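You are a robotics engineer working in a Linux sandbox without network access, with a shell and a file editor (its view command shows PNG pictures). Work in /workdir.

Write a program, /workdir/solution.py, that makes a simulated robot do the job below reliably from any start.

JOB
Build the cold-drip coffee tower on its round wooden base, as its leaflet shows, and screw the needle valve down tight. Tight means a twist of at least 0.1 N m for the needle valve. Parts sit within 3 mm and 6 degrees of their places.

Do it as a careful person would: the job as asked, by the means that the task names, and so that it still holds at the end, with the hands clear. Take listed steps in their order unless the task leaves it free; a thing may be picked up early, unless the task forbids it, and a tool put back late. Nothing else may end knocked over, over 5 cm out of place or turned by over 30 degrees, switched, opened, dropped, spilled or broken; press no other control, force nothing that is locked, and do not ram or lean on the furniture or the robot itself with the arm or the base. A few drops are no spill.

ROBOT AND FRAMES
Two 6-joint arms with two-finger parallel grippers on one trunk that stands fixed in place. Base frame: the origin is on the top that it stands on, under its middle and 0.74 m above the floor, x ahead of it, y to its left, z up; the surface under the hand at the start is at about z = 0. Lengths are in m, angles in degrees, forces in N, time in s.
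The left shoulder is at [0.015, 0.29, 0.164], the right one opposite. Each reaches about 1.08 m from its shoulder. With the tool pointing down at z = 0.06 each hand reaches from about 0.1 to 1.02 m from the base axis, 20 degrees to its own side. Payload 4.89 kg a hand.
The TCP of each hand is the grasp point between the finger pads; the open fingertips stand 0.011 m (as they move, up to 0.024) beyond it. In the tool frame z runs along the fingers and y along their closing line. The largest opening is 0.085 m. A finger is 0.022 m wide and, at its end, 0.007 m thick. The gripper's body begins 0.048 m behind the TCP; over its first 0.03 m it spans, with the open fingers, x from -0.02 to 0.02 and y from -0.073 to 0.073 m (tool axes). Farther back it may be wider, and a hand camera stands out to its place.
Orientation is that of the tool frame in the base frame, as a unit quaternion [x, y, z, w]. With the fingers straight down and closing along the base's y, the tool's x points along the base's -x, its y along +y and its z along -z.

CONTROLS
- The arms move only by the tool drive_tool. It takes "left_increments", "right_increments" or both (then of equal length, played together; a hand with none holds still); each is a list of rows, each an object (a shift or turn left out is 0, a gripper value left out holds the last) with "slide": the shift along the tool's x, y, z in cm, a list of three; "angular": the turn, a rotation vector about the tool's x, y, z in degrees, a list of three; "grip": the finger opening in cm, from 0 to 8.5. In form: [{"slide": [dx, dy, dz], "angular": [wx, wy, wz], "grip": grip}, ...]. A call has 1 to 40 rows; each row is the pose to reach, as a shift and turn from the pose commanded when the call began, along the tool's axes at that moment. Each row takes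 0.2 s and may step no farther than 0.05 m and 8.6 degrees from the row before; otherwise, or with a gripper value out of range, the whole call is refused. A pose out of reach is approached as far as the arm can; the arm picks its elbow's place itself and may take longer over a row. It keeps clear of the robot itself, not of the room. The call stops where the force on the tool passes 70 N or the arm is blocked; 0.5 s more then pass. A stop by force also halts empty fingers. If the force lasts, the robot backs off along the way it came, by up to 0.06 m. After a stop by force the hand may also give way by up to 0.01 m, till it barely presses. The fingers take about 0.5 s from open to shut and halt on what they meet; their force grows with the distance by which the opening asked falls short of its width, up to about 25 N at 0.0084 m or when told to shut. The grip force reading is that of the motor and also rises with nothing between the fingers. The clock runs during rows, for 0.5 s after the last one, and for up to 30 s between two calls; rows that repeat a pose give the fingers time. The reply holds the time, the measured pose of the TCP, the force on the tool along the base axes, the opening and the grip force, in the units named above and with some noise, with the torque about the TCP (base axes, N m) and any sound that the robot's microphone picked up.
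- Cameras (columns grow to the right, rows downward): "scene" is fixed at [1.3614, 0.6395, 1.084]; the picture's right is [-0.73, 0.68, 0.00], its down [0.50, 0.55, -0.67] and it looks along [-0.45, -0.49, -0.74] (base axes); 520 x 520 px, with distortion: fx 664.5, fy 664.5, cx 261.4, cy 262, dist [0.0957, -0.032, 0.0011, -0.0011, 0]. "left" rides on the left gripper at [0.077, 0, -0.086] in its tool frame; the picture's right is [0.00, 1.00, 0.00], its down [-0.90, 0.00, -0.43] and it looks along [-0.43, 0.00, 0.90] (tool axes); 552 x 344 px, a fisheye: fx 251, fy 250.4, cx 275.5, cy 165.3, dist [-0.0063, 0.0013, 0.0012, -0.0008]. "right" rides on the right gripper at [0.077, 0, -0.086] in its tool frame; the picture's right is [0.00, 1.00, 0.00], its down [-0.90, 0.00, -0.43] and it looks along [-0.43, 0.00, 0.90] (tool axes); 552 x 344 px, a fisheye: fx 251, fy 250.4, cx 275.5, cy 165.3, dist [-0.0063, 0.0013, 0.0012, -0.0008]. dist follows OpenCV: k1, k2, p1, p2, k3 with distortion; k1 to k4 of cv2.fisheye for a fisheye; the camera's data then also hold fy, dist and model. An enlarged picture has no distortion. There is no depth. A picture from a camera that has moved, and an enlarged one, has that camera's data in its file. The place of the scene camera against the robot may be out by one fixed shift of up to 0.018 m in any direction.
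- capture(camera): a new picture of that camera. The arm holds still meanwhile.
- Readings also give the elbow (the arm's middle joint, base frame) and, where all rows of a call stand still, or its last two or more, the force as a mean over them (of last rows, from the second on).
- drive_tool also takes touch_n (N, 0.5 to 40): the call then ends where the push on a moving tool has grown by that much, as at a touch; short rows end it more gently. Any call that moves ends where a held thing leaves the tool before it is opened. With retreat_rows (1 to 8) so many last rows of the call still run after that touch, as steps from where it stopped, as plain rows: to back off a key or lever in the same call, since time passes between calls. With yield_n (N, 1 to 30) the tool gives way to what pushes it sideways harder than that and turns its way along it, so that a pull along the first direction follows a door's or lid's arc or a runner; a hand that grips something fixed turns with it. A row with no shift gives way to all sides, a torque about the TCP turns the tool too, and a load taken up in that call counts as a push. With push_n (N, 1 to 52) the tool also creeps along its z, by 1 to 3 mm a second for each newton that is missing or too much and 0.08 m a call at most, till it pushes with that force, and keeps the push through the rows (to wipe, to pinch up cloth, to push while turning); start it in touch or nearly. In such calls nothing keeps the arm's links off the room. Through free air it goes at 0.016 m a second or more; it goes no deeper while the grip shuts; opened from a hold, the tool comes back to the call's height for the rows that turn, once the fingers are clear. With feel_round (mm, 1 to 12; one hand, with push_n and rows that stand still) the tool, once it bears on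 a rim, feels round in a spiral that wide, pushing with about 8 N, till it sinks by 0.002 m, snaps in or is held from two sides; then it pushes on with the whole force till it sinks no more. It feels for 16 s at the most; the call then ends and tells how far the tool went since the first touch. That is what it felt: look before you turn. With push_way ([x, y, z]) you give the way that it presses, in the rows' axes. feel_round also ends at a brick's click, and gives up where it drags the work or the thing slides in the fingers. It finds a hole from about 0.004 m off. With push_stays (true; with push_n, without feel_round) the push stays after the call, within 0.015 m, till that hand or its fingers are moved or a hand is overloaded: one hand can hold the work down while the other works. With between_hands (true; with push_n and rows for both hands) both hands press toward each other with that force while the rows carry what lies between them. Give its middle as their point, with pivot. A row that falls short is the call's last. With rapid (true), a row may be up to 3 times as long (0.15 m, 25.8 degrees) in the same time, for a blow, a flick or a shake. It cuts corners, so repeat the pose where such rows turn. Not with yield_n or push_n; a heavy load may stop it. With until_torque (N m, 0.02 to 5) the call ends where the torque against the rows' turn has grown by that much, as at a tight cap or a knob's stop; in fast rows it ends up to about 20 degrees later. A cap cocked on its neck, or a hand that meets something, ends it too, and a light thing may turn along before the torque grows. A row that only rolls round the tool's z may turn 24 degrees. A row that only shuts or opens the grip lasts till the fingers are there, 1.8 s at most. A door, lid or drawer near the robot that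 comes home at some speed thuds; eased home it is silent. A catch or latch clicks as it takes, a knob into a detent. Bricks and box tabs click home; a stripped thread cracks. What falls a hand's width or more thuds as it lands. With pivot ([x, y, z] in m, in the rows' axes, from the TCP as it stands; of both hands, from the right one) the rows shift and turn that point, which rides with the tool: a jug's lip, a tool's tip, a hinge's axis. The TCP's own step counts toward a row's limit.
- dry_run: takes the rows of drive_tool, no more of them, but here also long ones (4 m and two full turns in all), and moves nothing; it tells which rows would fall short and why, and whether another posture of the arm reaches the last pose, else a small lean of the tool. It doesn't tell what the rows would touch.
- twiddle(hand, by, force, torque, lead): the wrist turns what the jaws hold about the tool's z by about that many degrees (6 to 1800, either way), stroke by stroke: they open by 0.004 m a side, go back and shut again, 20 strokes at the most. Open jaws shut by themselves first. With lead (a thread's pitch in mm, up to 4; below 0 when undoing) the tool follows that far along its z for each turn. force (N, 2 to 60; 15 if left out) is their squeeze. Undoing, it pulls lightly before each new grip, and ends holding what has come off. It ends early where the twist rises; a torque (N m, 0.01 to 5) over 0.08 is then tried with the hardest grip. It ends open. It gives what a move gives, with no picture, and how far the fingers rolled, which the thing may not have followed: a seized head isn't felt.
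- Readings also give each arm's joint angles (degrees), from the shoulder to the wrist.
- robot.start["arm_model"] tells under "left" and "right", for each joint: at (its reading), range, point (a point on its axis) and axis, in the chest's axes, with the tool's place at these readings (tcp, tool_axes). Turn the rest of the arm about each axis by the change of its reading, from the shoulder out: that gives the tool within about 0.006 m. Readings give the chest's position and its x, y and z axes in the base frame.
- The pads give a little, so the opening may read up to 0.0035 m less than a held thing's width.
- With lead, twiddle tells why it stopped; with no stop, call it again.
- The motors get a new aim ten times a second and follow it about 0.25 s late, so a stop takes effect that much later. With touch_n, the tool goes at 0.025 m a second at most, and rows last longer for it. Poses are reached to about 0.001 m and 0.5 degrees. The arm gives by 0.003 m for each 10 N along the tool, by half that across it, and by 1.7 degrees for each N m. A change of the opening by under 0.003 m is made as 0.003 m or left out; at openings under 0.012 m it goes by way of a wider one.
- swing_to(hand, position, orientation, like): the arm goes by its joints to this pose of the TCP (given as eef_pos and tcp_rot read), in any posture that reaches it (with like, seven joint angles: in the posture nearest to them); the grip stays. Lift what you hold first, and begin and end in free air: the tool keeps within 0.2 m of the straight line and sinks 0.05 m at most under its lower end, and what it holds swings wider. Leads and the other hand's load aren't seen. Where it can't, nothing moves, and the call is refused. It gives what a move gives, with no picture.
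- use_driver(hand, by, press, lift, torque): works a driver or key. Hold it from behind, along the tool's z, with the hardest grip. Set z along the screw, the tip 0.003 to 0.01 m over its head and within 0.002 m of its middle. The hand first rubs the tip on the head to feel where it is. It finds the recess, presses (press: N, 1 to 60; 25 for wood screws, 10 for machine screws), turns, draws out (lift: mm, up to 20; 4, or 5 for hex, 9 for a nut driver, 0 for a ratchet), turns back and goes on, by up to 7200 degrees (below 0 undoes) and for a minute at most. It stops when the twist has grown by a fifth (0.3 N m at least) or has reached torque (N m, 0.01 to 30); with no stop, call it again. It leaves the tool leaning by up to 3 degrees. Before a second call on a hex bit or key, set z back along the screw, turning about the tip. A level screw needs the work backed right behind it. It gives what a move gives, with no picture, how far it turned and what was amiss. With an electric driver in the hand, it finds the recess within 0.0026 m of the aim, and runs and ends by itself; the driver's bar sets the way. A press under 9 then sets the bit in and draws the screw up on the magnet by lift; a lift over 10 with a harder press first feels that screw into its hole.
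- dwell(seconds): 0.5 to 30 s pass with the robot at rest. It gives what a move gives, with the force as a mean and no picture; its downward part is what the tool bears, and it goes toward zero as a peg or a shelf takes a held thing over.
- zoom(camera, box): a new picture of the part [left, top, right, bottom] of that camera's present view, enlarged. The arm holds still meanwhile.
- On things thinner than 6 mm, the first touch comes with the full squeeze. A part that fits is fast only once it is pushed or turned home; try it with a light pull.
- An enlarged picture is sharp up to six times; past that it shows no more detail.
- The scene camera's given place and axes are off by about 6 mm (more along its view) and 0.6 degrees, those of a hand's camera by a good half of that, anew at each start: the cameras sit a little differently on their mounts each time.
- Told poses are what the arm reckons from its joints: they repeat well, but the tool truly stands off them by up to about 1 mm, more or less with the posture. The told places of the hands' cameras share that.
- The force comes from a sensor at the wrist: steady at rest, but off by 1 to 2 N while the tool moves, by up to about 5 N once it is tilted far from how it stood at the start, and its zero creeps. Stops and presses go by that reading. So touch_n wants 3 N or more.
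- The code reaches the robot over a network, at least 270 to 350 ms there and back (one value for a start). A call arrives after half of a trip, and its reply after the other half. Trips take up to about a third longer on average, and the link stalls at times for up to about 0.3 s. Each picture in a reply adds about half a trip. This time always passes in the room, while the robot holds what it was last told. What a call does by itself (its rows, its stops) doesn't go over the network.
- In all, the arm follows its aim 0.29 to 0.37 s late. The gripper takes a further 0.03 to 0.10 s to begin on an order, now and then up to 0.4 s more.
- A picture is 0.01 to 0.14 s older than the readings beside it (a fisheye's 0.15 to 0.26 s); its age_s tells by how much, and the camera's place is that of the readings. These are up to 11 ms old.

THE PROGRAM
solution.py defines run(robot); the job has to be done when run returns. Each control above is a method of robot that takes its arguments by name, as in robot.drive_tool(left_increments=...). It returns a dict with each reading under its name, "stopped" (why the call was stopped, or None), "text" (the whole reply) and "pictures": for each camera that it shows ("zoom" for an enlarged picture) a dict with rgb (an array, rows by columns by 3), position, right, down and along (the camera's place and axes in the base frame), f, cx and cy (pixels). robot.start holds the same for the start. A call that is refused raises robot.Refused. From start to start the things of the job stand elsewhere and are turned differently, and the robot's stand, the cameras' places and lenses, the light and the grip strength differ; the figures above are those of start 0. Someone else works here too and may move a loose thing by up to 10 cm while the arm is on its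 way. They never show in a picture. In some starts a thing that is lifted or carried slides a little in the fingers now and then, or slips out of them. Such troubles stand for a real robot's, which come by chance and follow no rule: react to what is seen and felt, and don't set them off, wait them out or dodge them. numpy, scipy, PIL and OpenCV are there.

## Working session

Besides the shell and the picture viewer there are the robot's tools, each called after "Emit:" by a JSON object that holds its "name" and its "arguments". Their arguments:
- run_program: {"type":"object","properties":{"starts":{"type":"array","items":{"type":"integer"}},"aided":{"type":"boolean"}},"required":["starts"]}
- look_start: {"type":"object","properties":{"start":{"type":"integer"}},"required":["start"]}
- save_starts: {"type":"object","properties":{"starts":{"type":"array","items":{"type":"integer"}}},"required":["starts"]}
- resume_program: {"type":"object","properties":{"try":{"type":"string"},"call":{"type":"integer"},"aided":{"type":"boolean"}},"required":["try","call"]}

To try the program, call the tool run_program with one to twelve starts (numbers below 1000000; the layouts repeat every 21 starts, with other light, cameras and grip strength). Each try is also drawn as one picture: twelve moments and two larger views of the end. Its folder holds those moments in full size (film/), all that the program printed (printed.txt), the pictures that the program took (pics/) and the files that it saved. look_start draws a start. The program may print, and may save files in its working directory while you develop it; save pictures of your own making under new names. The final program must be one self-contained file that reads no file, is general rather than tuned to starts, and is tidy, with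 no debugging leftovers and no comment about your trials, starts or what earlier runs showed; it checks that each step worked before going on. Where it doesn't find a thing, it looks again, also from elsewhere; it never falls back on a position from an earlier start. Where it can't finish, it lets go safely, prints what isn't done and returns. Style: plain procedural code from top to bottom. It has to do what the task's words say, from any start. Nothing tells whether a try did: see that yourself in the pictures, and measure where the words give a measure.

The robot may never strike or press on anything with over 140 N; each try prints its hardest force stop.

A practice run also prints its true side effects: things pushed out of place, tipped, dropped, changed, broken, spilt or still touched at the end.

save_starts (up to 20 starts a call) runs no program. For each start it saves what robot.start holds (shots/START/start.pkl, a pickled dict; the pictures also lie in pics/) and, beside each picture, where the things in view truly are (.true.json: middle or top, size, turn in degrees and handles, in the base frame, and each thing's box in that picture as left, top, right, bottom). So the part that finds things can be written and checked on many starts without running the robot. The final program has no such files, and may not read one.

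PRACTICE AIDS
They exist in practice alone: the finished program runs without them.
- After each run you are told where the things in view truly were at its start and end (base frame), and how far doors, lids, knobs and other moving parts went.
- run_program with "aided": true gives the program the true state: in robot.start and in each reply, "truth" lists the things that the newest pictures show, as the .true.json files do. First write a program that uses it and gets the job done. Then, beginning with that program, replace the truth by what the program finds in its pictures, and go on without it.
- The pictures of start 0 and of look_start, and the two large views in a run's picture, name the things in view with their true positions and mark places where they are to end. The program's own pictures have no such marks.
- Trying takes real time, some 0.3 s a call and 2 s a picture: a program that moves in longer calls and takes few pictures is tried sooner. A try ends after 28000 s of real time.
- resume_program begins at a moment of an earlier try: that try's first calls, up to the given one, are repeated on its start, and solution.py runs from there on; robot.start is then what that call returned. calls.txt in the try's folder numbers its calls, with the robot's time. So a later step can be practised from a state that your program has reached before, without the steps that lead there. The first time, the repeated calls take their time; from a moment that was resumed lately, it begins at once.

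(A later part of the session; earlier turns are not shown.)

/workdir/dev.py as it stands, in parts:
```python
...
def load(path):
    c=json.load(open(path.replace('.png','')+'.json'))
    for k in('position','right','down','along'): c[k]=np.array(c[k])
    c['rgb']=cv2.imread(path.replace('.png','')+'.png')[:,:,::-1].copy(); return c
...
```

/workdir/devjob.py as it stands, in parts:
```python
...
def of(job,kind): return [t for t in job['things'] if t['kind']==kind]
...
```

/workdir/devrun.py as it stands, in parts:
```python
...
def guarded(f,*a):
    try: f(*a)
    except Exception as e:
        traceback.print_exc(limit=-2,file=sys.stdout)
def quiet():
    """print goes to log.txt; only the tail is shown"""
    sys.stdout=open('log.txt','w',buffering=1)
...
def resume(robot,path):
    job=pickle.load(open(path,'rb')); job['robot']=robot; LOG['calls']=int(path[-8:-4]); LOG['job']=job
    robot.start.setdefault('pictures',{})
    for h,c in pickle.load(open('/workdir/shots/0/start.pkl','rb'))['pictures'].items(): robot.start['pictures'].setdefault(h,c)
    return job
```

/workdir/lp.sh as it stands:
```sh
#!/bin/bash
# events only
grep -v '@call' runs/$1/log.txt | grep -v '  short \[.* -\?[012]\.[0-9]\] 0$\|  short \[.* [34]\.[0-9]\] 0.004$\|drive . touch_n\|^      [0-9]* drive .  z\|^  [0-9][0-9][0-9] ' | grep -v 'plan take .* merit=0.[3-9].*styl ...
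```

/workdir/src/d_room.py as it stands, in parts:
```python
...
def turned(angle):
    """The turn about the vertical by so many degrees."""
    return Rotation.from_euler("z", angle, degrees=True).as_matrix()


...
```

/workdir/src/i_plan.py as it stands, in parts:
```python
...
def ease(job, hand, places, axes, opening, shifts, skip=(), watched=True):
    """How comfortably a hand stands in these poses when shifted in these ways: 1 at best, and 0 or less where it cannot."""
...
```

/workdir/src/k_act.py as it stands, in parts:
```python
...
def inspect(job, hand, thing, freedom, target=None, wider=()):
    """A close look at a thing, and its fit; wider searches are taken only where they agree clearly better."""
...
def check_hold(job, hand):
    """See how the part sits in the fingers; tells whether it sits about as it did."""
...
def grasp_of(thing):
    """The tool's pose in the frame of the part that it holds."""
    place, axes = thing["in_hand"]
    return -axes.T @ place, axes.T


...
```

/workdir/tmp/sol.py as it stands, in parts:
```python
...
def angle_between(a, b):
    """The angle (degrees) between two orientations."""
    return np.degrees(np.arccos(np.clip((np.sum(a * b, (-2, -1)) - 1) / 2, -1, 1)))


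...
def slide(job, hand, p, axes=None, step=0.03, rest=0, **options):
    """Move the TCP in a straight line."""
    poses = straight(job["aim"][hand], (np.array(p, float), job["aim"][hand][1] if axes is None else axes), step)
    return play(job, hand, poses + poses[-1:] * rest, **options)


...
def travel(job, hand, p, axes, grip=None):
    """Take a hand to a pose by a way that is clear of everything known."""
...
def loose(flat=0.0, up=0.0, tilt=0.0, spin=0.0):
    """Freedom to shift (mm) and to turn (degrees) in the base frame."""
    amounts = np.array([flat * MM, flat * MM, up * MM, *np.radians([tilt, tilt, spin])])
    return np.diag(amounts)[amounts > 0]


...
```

Emit:
{"name": "run_program", "arguments": {"starts": [11,13,14,19,8,18], "aided": true}}

```text
start 11: the program ran to its end; ended at 1404 s after 623 calls; force stops 0; side effects: none; picture: runs/036_start11/film.png
truly, at the start (base frame, m): tower base middle [0.961, 0.013, 0.01], turned -174.0 degrees; tower post middle [0.734, -0.187, 0.07], turned 89.0 degrees; tower post middle [0.685, -0.312, 0.07], turned 89.0 degrees; tower post middle [0.686, -0.27, 0.07], turned 89.0 degrees; tower post middle [0.687, -0.228, 0.07], turned 89.0 degrees; tower post middle [0.688, -0.186, 0.07], turned 89.0 degrees; tower post middle [0.689, -0.144, 0.07], turned 89.0 degrees; brass finial middle [0.978, -0.189, 0.013], turned 40.0 degrees; brass finial middle [0.795, -0.032, 0.013], turned 98.0 degrees; brass finial middle [0.779, 0.001, 0.013], turned 110.0 degrees; tower ring middle [0.905, 0.393, 0.01], turned -174.0 degrees; tower ring middle [0.736, 0.341, 0.01], turned -174.0 degrees; small carafe middle [0.729, 0.164, 0.036], turned 37.0 degrees; drip funnel middle [0.94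, 0.137, 0.009], turned 174.0 degrees; amber coffee chamber middle [0.823, 0.067, 0.033], turned -6.0 degrees; stemmed filter middle [0.924, -0.137, 0.027], turned 101.0 degrees
truly, at the end (base frame, m): tower base middle [0.954, 0.013, 0.01], turned -170.0 degrees; tower post middle [0.903, 0.033, 0.182], turned 149.0 degrees; tower post middle [0.963, -0.041, 0.068], turned -52.0 degrees; tower post middle [0.963, -0.041, 0.182], turned -49.0 degrees; tower post middle [0.996, 0.048, 0.068], turned 160.0 degrees; tower post middle [0.997, 0.048, 0.182], turned 149.0 degrees; tower post middle [0.903, 0.032, 0.067], turned 170.0 degrees; brass finial middle [0.903, 0.033, 0.254], turned 30.0 degrees; brass finial middle [0.963, -0.041, 0.254], turned 153.0 degrees; brass finial middle [0.997, 0.048, 0.254], turned 176.0 degrees; tower ring middle [0.954, 0.013, 0.24], turned 69.0 degrees; tower ring middle [0.954, 0.013, 0.125], turned 69.0 degrees; small carafe middle [0.955, 0.013, 0.052], turned 156.0 degrees; drip funnel middle [0.954, 0.013, 0.09], turned 174.0 degrees; amber coffee chamber middle [0.955, 0.012, 0.14], turned 64.0 degrees; stemmed filter middle [0.953, 0.012, 0.138], turned 108.0 degrees
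DONE 621 1403.4 87.358762107

start 13: the program ran to its end; ended at 1308 s after 604 calls; force stops 0; side effects: none; picture: runs/036_start13/film.png
truly, at the start (base frame, m): tower base middle [0.814, 0.042, 0.01], turned 86.0 degrees; tower post middle [0.751, -0.135, 0.07], turned 91.0 degrees; tower post middle [0.708, -0.262, 0.07], turned 91.0 degrees; tower post middle [0.707, -0.22, 0.07], turned 91.0 degrees; tower post middle [0.706, -0.178, 0.07], turned 91.0 degrees; tower post middle [0.705, -0.136, 0.07], turned 91.0 degrees; tower post middle [0.704, -0.094, 0.07], turned 91.0 degrees; brass finial middle [0.932, -0.213, 0.013], turned 0.0 degrees; brass finial middle [0.992, -0.153, 0.013], turned 20.0 degrees; brass finial middle [0.943, -0.046, 0.013], turned 17.0 degrees; tower ring middle [0.905, 0.361, 0.01], turned 74.0 degrees; tower ring middle [0.717, 0.328, 0.01], turned 93.0 degrees; small carafe middle [0.875, -0.118, 0.036], turned 84.0 degrees; drip funnel middle [0.817, 0.194, 0.009], turned 23.0 degrees; amber coffee chamber middle [0.663, 0.12, 0.033], turned 123.0 degrees; stemmed filter middle [0.984, -0.302, 0.027], turned -121.0 degrees
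truly, at the end (base frame, m): tower base middle [0.814, 0.042, 0.01], turned 86.0 degrees; tower post middle [0.759, 0.046, 0.183], turned 87.0 degrees; tower post middle [0.838, -0.007, 0.068], turned -162.0 degrees; tower post middle [0.76, 0.046, 0.068], turned 88.0 degrees; tower post middle [0.845, 0.088, 0.068], turned 89.0 degrees; tower post middle [0.844, 0.088, 0.182], turned 177.0 degrees; tower post middle [0.838, -0.007, 0.182], turned 177.0 degrees; brass finial middle [0.838, -0.007, 0.254], turned 8.0 degrees; brass finial middle [0.766, 0.185, 0.009], turned -61.0 degrees; brass finial middle [0.844, 0.087, 0.254], turned 161.0 degrees; tower ring middle [0.814, 0.042, 0.125], turned 86.0 degrees; tower ring middle [0.814, 0.042, 0.24], turned -34.0 degrees; small carafe middle [0.814, 0.042, 0.052], turned 100.0 degrees; drip funnel middle [0.813, 0.042, 0.09], turned 19.0 degrees; amber coffee chamber middle [0.814, 0.042, 0.14], turned 179.0 degrees; stemmed filter middle [0.814, 0.042, 0.138], turned -99.0 degrees
devjob.Trouble: the finial is out of reach

start 14: the program ran to its end; ended at 1258 s after 561 calls; force stops 0; side effects: none; picture: runs/036_start14/film.png
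truly, at the start (base frame, m): tower base middle [0.844, 0.038, 0.01], turned -170.0 degrees; tower post middle [0.742, -0.132, 0.07], turned 84.0 degrees; tower post middle [0.682, -0.253, 0.07], turned 84.0 degrees; tower post middle [0.687, -0.211, 0.07], turned 84.0 degrees; tower post middle [0.691, -0.169, 0.07], turned 84.0 degrees; tower post middle [0.696, -0.128, 0.07], turned 84.0 degrees; tower post middle [0.7, -0.086, 0.07], turned 84.0 degrees; brass finial middle [0.691, 0.001, 0.013], turned 165.0 degrees; brass finial middle [0.885, -0.226, 0.013], turned -52.0 degrees; brass finial middle [0.853, -0.292, 0.013], turned -109.0 degrees; tower ring middle [0.919, 0.336, 0.01], turned 89.0 degrees; tower ring middle [0.758, 0.372, 0.01], turned 86.0 degrees; small carafe middle [0.8, 0.185, 0.036], turned -8.0 degrees; drip funnel middle [0.939, -0.138, 0.009], turned 132.0 degrees; amber coffee chamber middle [0.918, 0.183, 0.033], turned -55.0 degrees; stemmed filter middle [0.967, -0.045, 0.027], turned 14.0 degrees
truly, at the end (base frame, m): tower base middle [0.844, 0.039, 0.01], turned -170.0 degrees; tower post middle [0.793, 0.057, 0.182], turned 83.0 degrees; tower post middle [0.854, -0.015, 0.067], turned 94.0 degrees; tower post middle [0.793, 0.058, 0.067], turned 155.0 degrees; tower post middle [0.886, 0.074, 0.067], turned 164.0 degrees; tower post middle [0.886, 0.074, 0.182], turned 122.0 degrees; tower post middle [0.855, -0.015, 0.182], turned -156.0 degrees; brass finial middle [0.886, 0.075, 0.254], turned -153.0 degrees; brass finial middle [0.793, 0.057, 0.254], turned -13.0 degrees; brass finial middle [0.855, -0.015, 0.254], turned 10.0 degrees; tower ring middle [0.844, 0.039, 0.125], turned 70.0 degrees; tower ring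 middle [0.845, 0.039, 0.24], turned -49.0 degrees; small carafe middle [0.845, 0.038, 0.052], turned 42.0 degrees; amber coffee chamber middle [0.845, 0.039, 0.14], turned -36.0 degrees; stemmed filter middle [0.845, 0.038, 0.138], turned 0.0 degrees; drip spreader middle [0.845, 0.039, 0.177], turned 172.0 degrees
DONE 561 1258.1 96.261622862

start 19: the program ran to its end; ended at 1561 s after 720 calls; force stops 0; side effects: none; picture: runs/036_start19/film.png
truly, at the start (base frame, m): tower base middle [0.866, 0.125, 0.01], turned 87.0 degrees; tower post middle [0.783, -0.043, 0.07], turned 90.0 degrees; tower post middle [0.737, -0.169, 0.07], turned 90.0 degrees; tower post middle [0.737, -0.127, 0.07], turned 90.0 degrees; tower post middle [0.737, -0.085, 0.07], turned 90.0 degrees; tower post middle [0.737, -0.043, 0.07], turned 90.0 degrees; tower post middle [0.737, -0.001, 0.07], turned 90.0 degrees; brass finial middle [0.751, 0.049, 0.013], turned -160.0 degrees; brass finial middle [0.792, -0.244, 0.009], turned -155.0 degrees; brass finial middle [0.886, -0.232, 0.013], turned -120.0 degrees; tower ring middle [0.961, 0.457, 0.01], turned -178.0 degrees; tower ring middle [0.793, 0.45, 0.01], turned 171.0 degrees; small carafe middle [0.756, 0.309, 0.036], turned 93.0 degrees; drip funnel middle [1.002, 0.143, 0.009], turned 86.0 degrees; amber coffee chamber middle [0.979, 0.288, 0.033], turned 151.0 degrees; stemmed filter middle [0.984, 0.066, 0.027], turned 35.0 degrees
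truly, at the end (base frame, m): tower base middle [0.866, 0.125, 0.01], turned 87.0 degrees; tower post middle [0.811, 0.128, 0.182], turned 88.0 degrees; tower post middle [0.891, 0.076, 0.182], turned 138.0 degrees; tower post middle [0.896, 0.171, 0.067], turned 90.0 degrees; tower post middle [0.891, 0.077, 0.067], turned 148.0 degrees; tower post middle [0.811, 0.128, 0.068], turned 88.0 degrees; tower post middle [0.896, 0.171, 0.182], turned 167.0 degrees; brass finial middle [0.896, 0.171, 0.254], turned 7.0 degrees; brass finial middle [0.811, 0.129, 0.254], turned -159.0 degrees; brass finial middle [0.891, 0.077, 0.254], turned -160.0 degrees; tower ring middle [0.866, 0.125, 0.125], turned -153.0 degrees; tower ring middle [0.866, 0.126, 0.24], turned 87.0 degrees; small carafe middle [0.866, 0.126, 0.052], turned 110.0 degrees; drip funnel middle [0.866, 0.126, 0.09], turned 90.0 degrees; amber coffee chamber middle [0.866, 0.125, 0.14], turned 137.0 degrees; stemmed filter middle [0.867, 0.126, 0.138], turned 51.0 degrees
DONE 720 1560.8 106.890619803

start 8: the program ran to its end; ended at 1935 s after 818 calls; force stops 0; side effects: none; picture: runs/036_start8/film.png
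truly, at the start (base frame, m): tower base middle [0.859, 0.176, 0.01], turned -89.0 degrees; tower post middle [0.727, 0.001, 0.07], turned 91.0 degrees; tower post middle [0.684, -0.127, 0.07], turned 91.0 degrees; tower post middle [0.683, -0.085, 0.07], turned 91.0 degrees; tower post middle [0.682, -0.043, 0.07], turned 91.0 degrees; tower post middle [0.681, -0.001, 0.07], turned 91.0 degrees; tower post middle [0.68, 0.041, 0.07], turned 91.0 degrees; brass finial middle [0.799, -0.153, 0.013], turned 8.0 degrees; brass finial middle [1.002, -0.106, 0.013], turned 39.0 degrees; brass finial middle [0.871, -0.155, 0.013], turned -6.0 degrees; tower ring middle [0.922, 0.504, 0.01], turned 176.0 degrees; tower ring middle [0.755, 0.535, 0.01], turned -86.0 degrees; small carafe middle [0.793, 0.315, 0.036], turned 59.0 degrees; drip funnel middle [0.934, 0.303, 0.009], turned -88.0 degrees; amber coffee chamber middle [0.729, 0.418, 0.033], turned -178.0 degrees; stemmed filter middle [0.714, 0.182, 0.027], turned -59.0 degrees
truly, at the end (base frame, m): tower base middle [0.859, 0.177, 0.01], turned -89.0 degrees; tower post middle [0.832, 0.224, 0.182], turned 91.0 degrees; tower post middle [0.914, 0.178, 0.067], turned 144.0 degrees; tower post middle [0.833, 0.129, 0.067], turned 94.0 degrees; tower post middle [0.831, 0.224, 0.067], turned 91.0 degrees; tower post middle [0.915, 0.178, 0.182], turned -38.0 degrees; tower post middle [0.834, 0.129, 0.182], turned 50.0 degrees; brass finial middle [0.915, 0.179, 0.254], turned 139.0 degrees; brass finial middle [0.832, 0.224, 0.254], turned -69.0 degrees; brass finial middle [0.834, 0.13, 0.254], turned -77.0 degrees; tower ring middle [0.86, 0.177, 0.125], turned 151.0 degrees; tower ring middle [0.86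, 0.177, 0.24], turned 151.0 degrees; small carafe middle [0.86, 0.177, 0.052], turned 60.0 degrees; drip funnel middle [0.86, 0.176, 0.09], turned -86.0 degrees; amber coffee chamber middle [0.86, 0.177, 0.14], turned -128.0 degrees; stemmed filter middle [0.861, 0.177, 0.138], turned 41.0 degrees
DONE 818 1934.9 295.957091803

start 18: the program ran to its end; ended at 1412 s after 646 calls; force stops 0; side effects: none; picture: runs/036_start18/film.png
truly, at the start (base frame, m): tower base middle [0.87, 0.14, 0.01], turned 90.0 degrees; tower post middle [0.785, -0.041, 0.07], turned 87.0 degrees; tower post middle [0.733, -0.164, 0.07], turned 87.0 degrees; tower post middle [0.735, -0.122, 0.07], turned 87.0 degrees; tower post middle [0.737, -0.08, 0.07], turned 87.0 degrees; tower post middle [0.739, -0.038, 0.07], turned 87.0 degrees; tower post middle [0.741, 0.004, 0.07], turned 87.0 degrees; brass finial middle [0.839, -0.027, 0.013], turned 10.0 degrees; brass finial middle [0.859, -0.157, 0.013], turned -133.0 degrees; brass finial middle [0.771, 0.075, 0.013], turned -118.0 degrees; tower ring middle [1.005, 0.467, 0.01], turned -72.0 degrees; tower ring middle [0.804, 0.534, 0.01], turned 6.0 degrees; small carafe middle [0.771, 0.314, 0.036], turned 132.0 degrees; drip funnel middle [1.048, 0.125, 0.009], turned 3.0 degrees; amber coffee chamber middle [0.951, 0.286, 0.033], turned -37.0 degrees; stemmed filter middle [0.911, -0.043, 0.027], turned 86.0 degrees
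truly, at the end (base frame, m): tower base middle [0.869, 0.14, 0.01], turned 89.0 degrees; tower post middle [0.896, 0.092, 0.182], turned 156.0 degrees; tower post middle [0.814, 0.141, 0.182], turned 86.0 degrees; tower post middle [0.897, 0.188, 0.068], turned 96.0 degrees; tower post middle [0.896, 0.092, 0.067], turned 147.0 degrees; tower post middle [0.814, 0.141, 0.068], turned 85.0 degrees; tower post middle [0.897, 0.187, 0.182], turned 165.0 degrees; brass finial middle [0.895, 0.092, 0.254], turned -118.0 degrees; brass finial middle [0.814, 0.141, 0.254], turned 180.0 degrees; brass finial middle [0.897, 0.187, 0.254], turned -47.0 degrees; tower ring middle [0.869, 0.14, 0.24], turned -31.0 degrees; tower ring middle [0.869, 0.14, 0.125], turned -30.0 degrees; small carafe middle [0.87, 0.14, 0.052], turned 151.0 degrees; drip funnel middle [0.87, 0.14, 0.09], turned -6.0 degrees; amber coffee chamber middle [0.869, 0.14, 0.14], turned -38.0 degrees; stemmed filter middle [0.869, 0.14, 0.138], turned 84.0 degrees
DONE 646 1412.1 94.513526581
```

```bash
cd /workdir; ./lp.sh 036_start13 90 | cut -c1-2000; echo; echo; ./lp.sh 036_start8 90 | cut -c1-2000
```

```text
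survey [] 4;surveyed;learnt;pull finial right [0.9] [230] [-12] [-17.3 10];TRUTH @71 finial now at [925 -36 13];pull finial right [0.9] [230] [-12] [-17.3 10];TRUTH @80 finial now at [908 -25 13];pull finial right [0.9] [230] [-12] [-17.3 10];TRUTH @89 finial now at [891 -15 13];relocate finial 0.8969 [770 460 0] [0 0 1];TRUTH @114 finial now at [770 461 13];pull finial right [0.9] [230] [-12] [-17.3 10];TRUTH @129 finial now at [971 -141 9];search finial 3 None None None;search finial 5 [983.3 -146.7 9] [-0.9 0.4 0] 0.5532;pull finial right [0.9] [210] [-12] [-17.3 -10];TRUTH @148 finial now at [964 -146 9];search finial 3 None None None;search finial 5 [977.1 -151.7 9] [-0.9 0.4 0] 0.4531;pull finial right [0.9] [170] [-12] [-17.3 -10];pull finial right [0.9] [170] [-12] [-17.3 -10];TRUTH @170 finial now at [956 -149 9];TRUTH @174 carafe now at [870 -117 36];search finial 3 None None None;search finial 5 [968.7 -153.9 9] [-0.9 0.4 0] 0.3939;pull finial right [0.9] [160] [-12] [-17.3 -10];TRUTH @190 finial now at [937 -161 9];pull finial right [1] [210] [0] [-17.3 -10];TRUTH @200 finial now at [923 -182 9];pull finial right [1] [140] [0] [-13 -7.5];pull finial right [1] [150] [0] [-20 0];TRUTH @213 finial now at [915 -195 9];search finial 3 [928.1 -200.5 9] [-0.9 0.5 0] 0.5078;pull finial right [1] [140] [0] [-17.3 -10];TRUTH @226 finial now at [904 -212 9];search finial 3 [916.3 -219.1 9] [-0.9 0.5 0] 0.5031;pull finial right [1] [110] [0] [-2.6 9.7];search finial 3 [915.7 -219.6 9] [-0.8 0.6 0] 0.432;pull finial right [1] [110] [0] [-2.6 9.7];search finial 3 [915.4 -219 9] [-0.8 0.5 0] 0.4338;pull finial right [1] [110] [0] [-2.6 9.7];search finial 3 [916.2 -218.2 9] [-0.9 0.5 0] 0.4087;relocate lid 0.616 [770 -490 0] [0 0 1];staged;TROUBLE the carafe has moved;TRUTH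 @311 carafe now at [814 42 52];TRUTH @327 funnel now at [813 42 90];TRUTH @342 post now at [845 87 68];short [-0.3 -0.2 6.3] 0;TRUTH @368 post now at [838 -7 68];short [0.2 0.4 6.1] 0;TRUTH @393 post
 now at [760 46 68];TRUTH @415 ring now at [814 42 125];TRUTH @430 chamber now at [814 42 140];short [0.1 -0.3 21.1] 0.021;TRUTH @446 filter now at [814 42 138];TRUTH @477 post now at [844 87 183];TRUTH @492 post now at [838 -7 183];TRUTH @507 post now at [760 46 183];TRUTH @528 ring now at [814 42 240];TROUBLE the finial has slipped out of the fingers;TRUTH @537 finial now at [790 365 9];search finial 2 [778.4 369 9] [0.9 -0.4 0] 0.4106;take finial merit=0.577 hand=left turn=180 lean=-70 style=2;TRUTH @553 finial now at [844 87 254];TRUTH @569 finial now at [838 -7 254];relocate finial 0.5832 [726.8 321.7 9] [-0.5 -0.9 0];take finial merit=0.194 hand=right turn=369 lean=75 style=3;TROUBLE the finial has slipped out of the fingers;TRUTH @580 finial now at [814 464 9];search finial 2 None None None;search finial 4 [808.1 449.9 9] [0.4 0.9 0] 0.5112;relocate finial 0.6143 [758.3 173.3 9] [0.9 0.5 0];take finial merit=0.55 hand=left turn=369 lean=75 style=3;TRUTH @600 finial now at [766 185 9];TROUBLE the finial has not stayed in its place;TROUBLE the finial is out of reach;TROUBLE the finial is out of reach;TROUBLE the finial is out of reach;TROUBLE the finial is out of reach;TROUBLE the finial is out of reach;TROUBLE the finial is out of reach;Traceback (most recent call last):;File "/workdir/src/n_build.py", line 29, in persist;return action(job, *arguments);File "/workdir/src/n_build.py", line 54, in build_step;raise Trouble(f"the {seat['kind']} is out of reach");devjob.Trouble: the finial is out of reach;


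survey [] 4;surveyed;learnt;relocate lid 0.6357 [860 640 0] [0 0 1];relocate vessel 0.8203 [840 20 0] [0 0 1];take needle merit=0.0529 hand=right turn=280 lean=35 style=0;pull finial right [0.1] [30] [0] [-5.2 -19.3];TRUTH @94 finial now at [996 -125 13];pull finial right [0.3] [30] [0] [-10 -17.3];TRUTH @103 finial now at [978 -164 14];search finial 3 None None None;search finial 5 [933 -241.1 9] [-0.5 -0.9 0] 0.4145;staged;TRUTH @140 carafe now at [859 176 52];TRUTH @155 funnel now at [860 175 90];TRUTH @171 post now at [913 178 68];TRUTH @186 post now at [833 128 68];short [0 -0.1 7.7] 0;short [-0.4 0.6 7.7] 0;short [1.9 0.1 9] 0;short [-0.7 1 7.4] 0;TRUTH @237 post now at [830 223 68];TRUTH @258 ring now at [859 176 125];TRUTH @273 chamber now at [859 176 140];short [0.2 0.5 7.7] 0.007;TRUTH @288 filter now at [860 175 138];short [0 -0.8 3.6] 0;short [-0.9 0.6 4.6] 0;short [1.3 0.3 4.2] 0;TROUBLE the right hand cannot bring the sieve to its place;TRUTH @363 post now at [914 178 183];TRUTH @378 post now at [834 129 183];TRUTH @393 post now at [831 224 183];TRUTH @414 ring now at [860 177 240];relocate finial 0.8773 [704.8 -41.8 22.5] [0 0 1];TRUTH @429 finial now at [704 -39 35];TRUTH @445 finial now at [914 179 254];TRUTH @461 finial now at [834 129 254];relocate finial 0.4036 [763.3 -361.7 9] [0.5 0.9 0];take finial merit=0.282 hand=right turn=-180 lean=-90 style=3;search finial 3 None None None;search finial 5 None None None;search finial 17 None None None;search finial 29 [977 -167.8 0] [0 0 1] 0.4101;TROUBLE the finial has moved;relocate finial 0.7794 [770 -360 0] [0 0 1];TRUTH @535 finial now at [986 -159 14];TROUBLE the fingers have missed the finial;relocate finial 0.4979 [770 -360 0] [0 0 1];take finial merit=0.166 hand=right turn=20 lean=30 style=0;over 0.7431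;TROUBLE the finial has moved;pull finial right [0.7] [170] [-12] [-19.3 -5.2];TRUTH @551 finial now at [965 -166 13];pull finial right [0.9] [240] [-12] [-19.3 -5.2];TRUTH @561 finial now at [945 
-169 14];pull finial right [1] [160] [0] [-10 0];TRUTH @571 finial now at [936 -168 13];pull finial right [1] [150] [0] [-4.3 -2.5];TRUTH @580 finial now at [930 -171 13];relocate finial 0.026 [770 -360 27] [0 -0 -1];take finial merit=0.518 hand=right turn=320 lean=165 style=4;TRUTH @604 finial now at [769 -358 13];relocate finial 0.05335 [776.8 -348.3 9] [-0.5 -0.9 0];take finial merit=0.293 hand=right turn=300 lean=135 style=4;TRUTH @620 finial now at [771 -359 9];relocate finial 0.2172 [793.3 -221.7 9] [0.5 0.9 0];take finial merit=0.177 hand=right turn=0.221 lean=100 style=3;TRUTH @634 finial now at [798 -209 9];relocate finial 0.8669 [704.8 -41.8 22.5] [0 0 1];take finial merit=0.289 hand=right turn=180 lean=-65 style=2;TRUTH @664 finial now at [831 223 254];screw worth=5.72 holder=right hand=left [195 190 185 180 175 170 165 160 155 150 145 140 1;722 drive l until_torque z=343.1 F=[-1.6 -0.5 2.7] M=[0.11 0.00 0.08] w=21.5 g=28 stopped ;stroke 75.87 stopped in row 17 (left hand): the torque grew by the amount asked; the comma;726 drive l until_torque z=342.3 F=[0.8 -0.5 0.3] M=[0.04 -0.01 0.00] w=22.1 g=29 stopped ;stroke 32.01 stopped in row 9 (left hand): the torque grew by the amount asked; the comman;730 drive l until_torque z=341.9 F=[2 -1.1 1.3] M=[0.16 0.07 0.03] w=22.1 g=30 stopped in ;stroke 40.15 stopped in row 10 (left hand): the torque grew by the amount asked; the comma;734 drive l until_torque z=342.3 F=[1.2 -1.1 1] M=[0.02 -0.03 0.04] w=22.1 g=29 stopped in;stroke 58.65 stopped in row 14 (left hand): the torque grew by the amount asked; the comma;738 drive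 l until_torque z=342.4 F=[0.5 -1 2.4] M=[0.19 0.01 0.00] w=21.5 g=29 stopped in ;stroke 65.75 stopped in row 15 (left hand): the torque grew by the amount asked; the comma;742 drive l until_torque z=341.9 F=[0.3 -2.1 0.7] M=[0.08 0.03 0.07] w=21.5 g=29 stopped i;stroke 51.16 stopped in row 12 (left hand): the torque grew by the amount asked; the comma;746 drive l until_torque z=341.6 F=[-0.6 0.
5 2.1] M=[0.16 -0.07 0.08] w=22.1 g=28 stopped ;stroke 79.86 stopped in row 17 (left hand): the torque grew by the amount asked; the comma;750 drive l until_torque z=341.5 F=[0.4 -0.6 2.6] M=[0.12 0.12 -0.02] w=21.5 g=28 stopped ;stroke 72.46 stopped in row 17 (left hand): the torque grew by the amount asked; the comma;754 drive l until_torque z=341.8 F=[-0.1 -0.2 2.9] M=[0.05 -0.01 0.05] w=21.5 g=29 stopped;stroke 76.31 stopped in row 17 (left hand): the torque grew by the amount asked; the comma;758 drive l until_torque z=341.6 F=[1.3 -0.9 0.9] M=[0.16 0.05 0.08] w=22.1 g=29 stopped i;stroke 33.74 stopped in row 9 (left hand): the torque grew by the amount asked; the comman;762 drive l until_torque z=340.8 F=[1.5 -1.4 1.4] M=[0.12 0.10 -0.06] w=21.5 g=29 stopped ;stroke 47.77 stopped in row 12 (left hand): the torque grew by the amount asked; the comma;766 drive l until_torque z=341.1 F=[-0.2 -0.1 3] M=[0.13 0.04 0.00] w=21.5 g=29 stopped in;stroke 78.38 stopped in row 17 (left hand): the torque grew by the amount asked; the comma;770 drive l until_torque z=341.2 F=[0.5 -1 1.3] M=[0.14 -0.05 0.08] w=22.1 g=29 stopped in;stroke 66.55 stopped in row 15 (left hand): the torque grew by the amount asked; the comma;774 drive l until_torque z=340.9 F=[0 -0.8 4.2] M=[0.16 0.06 0.06] w=22.1 g=28 ;stroke 79.71 ;778 drive l until_torque z=340.8 F=[-1.5 -0.1 1.3] M=[0.13 -0.10 0.13] w=21.5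 g=29 stopped;stroke 78.92 stopped in row 17 (left hand): the torque grew by the amount asked; the comma;782 drive l until_torque z=340.7 F=[2.5 -0.5 2.1] M=[-0.02 -0.04 0.02] w=22.1 g=29 ;stroke 30.13 ;786 drive l until_torque z=340.5 F=[1.8 -1.1 0.4] M=[0.07 0.04 0.05] w=21.5 g=29 stopped i;stroke 14.53 stopped in row 8 (left hand): the torque grew by the amount asked; the comman;790 drive l until_torque z=340.7 F=[1.8 -0.5 2.2] M=[0.08 -0.02 0.08] w=22.1 g=29 ;stroke 29.96 ;794 drive l until_torque z=340.4 F=[2.3 0.4 2.8] M=[0.04 0.07 0.03] w=21.5 g=29 ;stroke 29.75 ;798 drive l until_tor
que z=340.5 F=[1.9 -0.1 3] M=[0.16 0.02 0.08] w=22.1 g=29 ;stroke 29.6 ;802 drive l until_torque z=340.4 F=[1.1 -1 1] M=[0.07 0.03 -0.05] w=22.1 g=29 stopped in r;stroke 22.97 stopped in row 11 (left hand): the torque grew by the amount asked; the comma;806 drive l until_torque z=340.5 F=[2.1 0.4 -0.7] M=[0.00 -0.08 -0.08] w=22.1 g=28 stopped;stroke 0.5125 stopped in row 4 (left hand): the torque grew by the amount asked; the comma;stroke 8.816 ;DONE 818 1934.9 295.957091803;
```

```bash
cd /workdir && grep -A1 'plan pull finial' runs/036_start13/log.txt | grep '@call' | head -5; ./py -c "
import pickle
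print(pickle.load(open('runs/036_start13/truth.pkl','rb'))[7])"; cat > solution.py <<'EOF'
import sys; sys.path.insert(0,'/workdir')
from devrun import *
def push(job,hand,t,ang,fwd,desc,step,off=0.0,L=0.016):
    needle=job['held'][hand]; way=turned(ang)[:,0]; side=np.cross(UP,way)
    hs=np.arange(0,360,10.); A=Rotation.from_rotvec(side*np.radians(fwd)).as_matrix()@Rotation.from_euler('z',hs[:,None],degrees=True).as_matrix()
    def poses():
        tip=0.0015+desc if desc else 0.005
        feet=t['foot']*[1,1,0]-0.0165*way+off*side+0.0115*UP-A[:,:,2]*(0.0115-tip); g=grasp_of(needle)
        return feet+A@g[0],A@g[1]
    P,R=poses(); m=ease(job,hand,P,R,0.022,[0*UP,L*way,0.035*UP],[needle]); k=(m-0.002*angle_between(R,job['aim'][hand][1])).argmax()
    if m[k]<=0: print('no pose'); return True
    travel(job,hand,P[k]+0.035*UP+0.03*way,R[k]); check_hold(job,hand)
    s=inspect(job,hand,t,loose(2,1),wider=[2.5]); 
    if s['agree']<0.6: return False
    t['foot'][:2]=s['foot'][:2]; f0=t['foot'].copy()
    P,R=poses(); p=P[k]; slide(job,hand,p+0.035*UP,R[k]); slide(job,hand,p,step=0.006); slide(job,hand,p+0.0035*way)
    slide(job,hand,p+(0.0045+L)*way-desc*UP,step=step)
    t['foot']=t['foot']+L*way
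    s=inspect(job,hand,t,loose(1.5,0.5,3),wider=[2.5]); tilt=np.degrees([s['axes'][:,2]@way,s['axes'][:,2]@side]); a0=s['agree']
    slide(job,hand,job['aim'][hand][0]-0.003*way); slide(job,hand,job['aim'][hand][0]+0.04*UP,step=0.01)
    s=inspect(job,hand,t,loose(2,1),wider=[2.5]); t['foot'][:2]=s['foot'][:2]; d=(t['foot']-f0)*1000
    print(f"RES ang {ang} fwd {fwd} desc {desc*1000:.0f} step {step*1000:.0f} off {off*1000}: tilt {tilt.round(1)} ({a0:.2f}) moved {d@way:.1f} side {d@side:.1f} agree {s['agree']:.2f}")
    return s['agree']>0.55 or s['in_view']<0.3
def go(robot):
    job=resume(robot,'/workdir/runs/036_start13/job0065.pkl'); hand='right'
    F=sorted(of(job,'finial'),key=lambda t:t['foot'][0])
    for t,desc,step in ((F[0],0.007,0.003),(F[1],0.0,0.003)):
        n=0
        for fwd,off in ((-2,0),(0,0),(0,0.001),(2,0),(-5,0),(4,0),(4,0.0015),(-8,0),(6,0),(8,0)):
            if not push(job,hand,t,(180,90,0,270)[n%4] if t is F[1] else (270,180,90,0)[n%4],fwd,desc,step,off): print('RES toppled'); break
            n+=1
def run(robot):
    quiet(); guarded(go,robot); sys.stdout.close(); sys.stdout=sys.__stdout__; print(''.join(l for l in open('log.txt') if l.startswith(('RES','no pose','Trace','devjob'))))
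EOF
ls runs/036_start13/job00*
```

```text
   @call 65 t 177.4
   @call 74 t 196.1
   @call 83 t 210.7
   @call 123 t 298.7
   @call 142 t 345.9
{'name': 'brass finial', 'centre': [0.932, -0.213, 0.013], 'size': [0.018, 0.018, 0.026], 'yaw': 0.0, 'tilt': 0, 'foot_top_z': [0.0, 0.027]}
runs/036_start13/job0046.pkl
runs/036_start13/job0059.pkl
runs/036_start13/job0065.pkl
runs/036_start13/job0074.pkl
runs/036_start13/job0083.pkl
```

```bash
cd /workdir && ls && cat solution.py | head -150 && wc -l src/*
```

```text
__pycache__
dev.py
devjob.py
devrun.py
devvis.py
ed.py
kin.py
lg.sh
lp.sh
mk.py
mont.py
pics
py
runs
shots
solution.py
src
start0
stub.py
tmp
import sys; sys.path.insert(0,'/workdir')
from devrun import *
def push(job,hand,t,ang,fwd,desc,step,off=0.0,L=0.016):
    needle=job['held'][hand]; way=turned(ang)[:,0]; side=np.cross(UP,way)
    hs=np.arange(0,360,10.); A=Rotation.from_rotvec(side*np.radians(fwd)).as_matrix()@Rotation.from_euler('z',hs[:,None],degrees=True).as_matrix()
    def poses():
        tip=0.0015+desc if desc else 0.005
        feet=t['foot']*[1,1,0]-0.0165*way+off*side+0.0115*UP-A[:,:,2]*(0.0115-tip); g=grasp_of(needle)
        return feet+A@g[0],A@g[1]
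    P,R=poses(); m=ease(job,hand,P,R,0.022,[0*UP,L*way,0.035*UP],[needle]); k=(m-0.002*angle_between(R,job['aim'][hand][1])).argmax()
    if m[k]<=0: print('no pose'); return True
    travel(job,hand,P[k]+0.035*UP+0.03*way,R[k]); check_hold(job,hand)
    s=inspect(job,hand,t,loose(2,1),wider=[2.5]); 
    if s['agree']<0.6: return False
    t['foot'][:2]=s['foot'][:2]; f0=t['foot'].copy()
    P,R=poses(); p=P[k]; slide(job,hand,p+0.035*UP,R[k]); slide(job,hand,p,step=0.006); slide(job,hand,p+0.0035*way)
    slide(job,hand,p+(0.0045+L)*way-desc*UP,step=step)
    t['foot']=t['foot']+L*way
    s=inspect(job,hand,t,loose(1.5,0.5,3),wider=[2.5]); tilt=np.degrees([s['axes'][:,2]@way,s['axes'][:,2]@side]); a0=s['agree']
    slide(job,hand,job['aim'][hand][0]-0.003*way); slide(job,hand,job['aim'][hand][0]+0.04*UP,step=0.01)
    s=inspect(job,hand,t,loose(2,1),wider=[2.5]); t['foot'][:2]=s['foot'][:2]; d=(t['foot']-f0)*1000
    print(f"RES ang {ang} fwd {fwd} desc {desc*1000:.0f} step {step*1000:.0f} off {off*1000}: tilt {tilt.round(1)} ({a0:.2f}) moved {d@way:.1f} side {d@side:.1f} agree {s['agree']:.2f}")
    return s['agree']>0.55 or s['in_view']<0.3
def go(robot):
    job=resume(robot,'/workdir/runs/036_start13/job0065.pkl'); hand='right'
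    F=sorted(of(job,'finial'),key=lambda t:t['foot'][0])
    for t,desc,step in ((F[0],0.007,0.003),(F[1],0.0,0.003)):
        n=0
        for fwd,off in ((-2,0),(0,0),(0,0.001),(2,0),(-5,0),(4,0),(4,0.0015),(-8,0),(6,0),(8,0)):
            if not push(job,hand,t,(180,90,0,270)[n%4] if t is F[1] else (270,180,90,0)[n%4],fwd,desc,step,off): print('RES toppled'); break
            n+=1
def run(robot):
    quiet(); guarded(go,robot); sys.stdout.close(); sys.stdout=sys.__stdout__; print(''.join(l for l in open('log.txt') if l.startswith(('RES','no pose','Trace','devjob'))))
    18 src/a_head.py
    84 src/b_arm.py
    74 src/c_parts.py
   175 src/d_room.py
    90 src/e_move.py
   240 src/f_sight.py
    15 src/g_look.py
   199 src/h_find.py
   125 src/i_plan.py
    90 src/j_survey.py
   255 src/k_act.py
   280 src/l_stage.py
    94 src/m_screw.py
    84 src/n_build.py
    31 src/o_run.py
  1854 total
```

Emit:
{"name": "resume_program", "arguments": {"try": "036_start13", "call": 65, "aided": true}}

```text
start 13: the program ran to its end; ended at 336 s after 111 calls; force stops 0; side effects: dt valve is still touched; picture: runs/037_start13/film.png
truly, at the start (base frame, m): tower base middle [0.814, 0.042, 0.01], turned 86.0 degrees; tower post middle [0.751, -0.135, 0.07], turned 91.0 degrees; tower post middle [0.708, -0.262, 0.07], turned 91.0 degrees; tower post middle [0.707, -0.22, 0.07], turned 91.0 degrees; tower post middle [0.706, -0.178, 0.07], turned 91.0 degrees; tower post middle [0.705, -0.136, 0.07], turned 91.0 degrees; tower post middle [0.704, -0.094, 0.07], turned 91.0 degrees; brass finial middle [0.932, -0.213, 0.013], turned 0.0 degrees; brass finial middle [0.992, -0.153, 0.013], turned 20.0 degrees; brass finial middle [0.943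, -0.046, 0.013], turned 17.0 degrees; tower ring middle [0.905, 0.361, 0.01], turned 74.0 degrees; tower ring middle [0.717, 0.328, 0.01], turned 93.0 degrees; small carafe middle [0.875, -0.118, 0.036], turned 84.0 degrees; drip funnel middle [0.817, 0.194, 0.009], turned 23.0 degrees; amber coffee chamber middle [0.663, 0.12, 0.033], turned 123.0 degrees; stemmed filter middle [0.984, -0.302, 0.027], turned -121.0 degrees
truly, at the end (base frame, m): tower base middle [0.814, 0.042, 0.01], turned 86.0 degrees; tower post middle [0.751, -0.135, 0.07], turned 91.0 degrees; tower post middle [0.708, -0.262, 0.07], turned 91.0 degrees; tower post middle [0.707, -0.22, 0.07], turned 91.0 degrees; tower post middle [0.706, -0.178, 0.07], turned 91.0 degrees; tower post middle [0.705, -0.136, 0.07], turned 91.0 degrees; tower post middle [0.704, -0.094, 0.07], turned 91.0 degrees; brass finial middle [0.931, -0.235, 0.009], turned -14.0 degrees; brass finial middle [0.992, -0.153, 0.013], turned 20.0 degrees; brass finial middle [0.913, -0.049, 0.014], turned 172.0 degrees; tower ring middle [0.905, 0.361, 0.01], turned 74.0 degrees; tower ring middle [0.717, 0.328, 0.01], turned 93.0 degrees; small carafe middle [0.875, -0.118, 0.036], turned 84.0 degrees; drip funnel middle [0.817, 0.194, 0.009], turned 23.0 degrees; amber coffee chamber middle [0.663, 0.12, 0.033], turned 123.0 degrees; stemmed filter middle [0.984, -0.302, 0.027], turned -121.0 degrees
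RES ang 270 fwd -2 desc 7 step 3 off 0: tilt [0.  1.1] (0.76) moved 15.0 side 1.2 agree 0.69
RES ang 180 fwd 0 desc 7 step 3 off 0: tilt [-1.   0.7] (0.71) moved 13.9 side 1.0 agree 0.69
RES ang 90 fwd 0 desc 7 step 3 off 1.0: tilt [ 0.2 -1.3] (0.74) moved 15.5 side 0.4 agree 0.73
RES ang 0 fwd 2 desc 7 step 3 off 0: tilt [ 3.6 -0.1] (0.75) moved 14.6 side -0.3 agree 0.73
RES ang 270 fwd -5 desc 7 step 3 off 0: tilt [0.3 0.7] (0.75) moved 15.8 side -0.8 agree 0.71
RES ang 180 fwd 4 desc 7 step 3 off 0: tilt [ 2.6 -0. ] (0.70) moved 15.0 side -2.0 agree 0.73
RES ang 90 fwd 4 desc 7 step 3 off 1.5: tilt [ 3.4 -1.9] (0.79) moved 15.1 side -2.3 agree 0.74
RES ang 0 fwd -8 desc 7 step 3 off 0: tilt [ 0.9 -0.5] (0.80) moved 15.1 side -2.8 agree 0.81
RES ang 270 fwd 6 desc 7 step 3 off 0: tilt [  6.3 -14.6] (0.25) moved 17.4 side -0.3 agree 0.15
RES toppled
no pose
no pose
no pose
no pose
no pose
no pose
no pose
no pose
RES ang 180 fwd 6 desc 0 step 3 off 0: tilt [-0.4  0. ] (0.04) moved 11.4 side 0.1 agree 0.11
RES toppled
```

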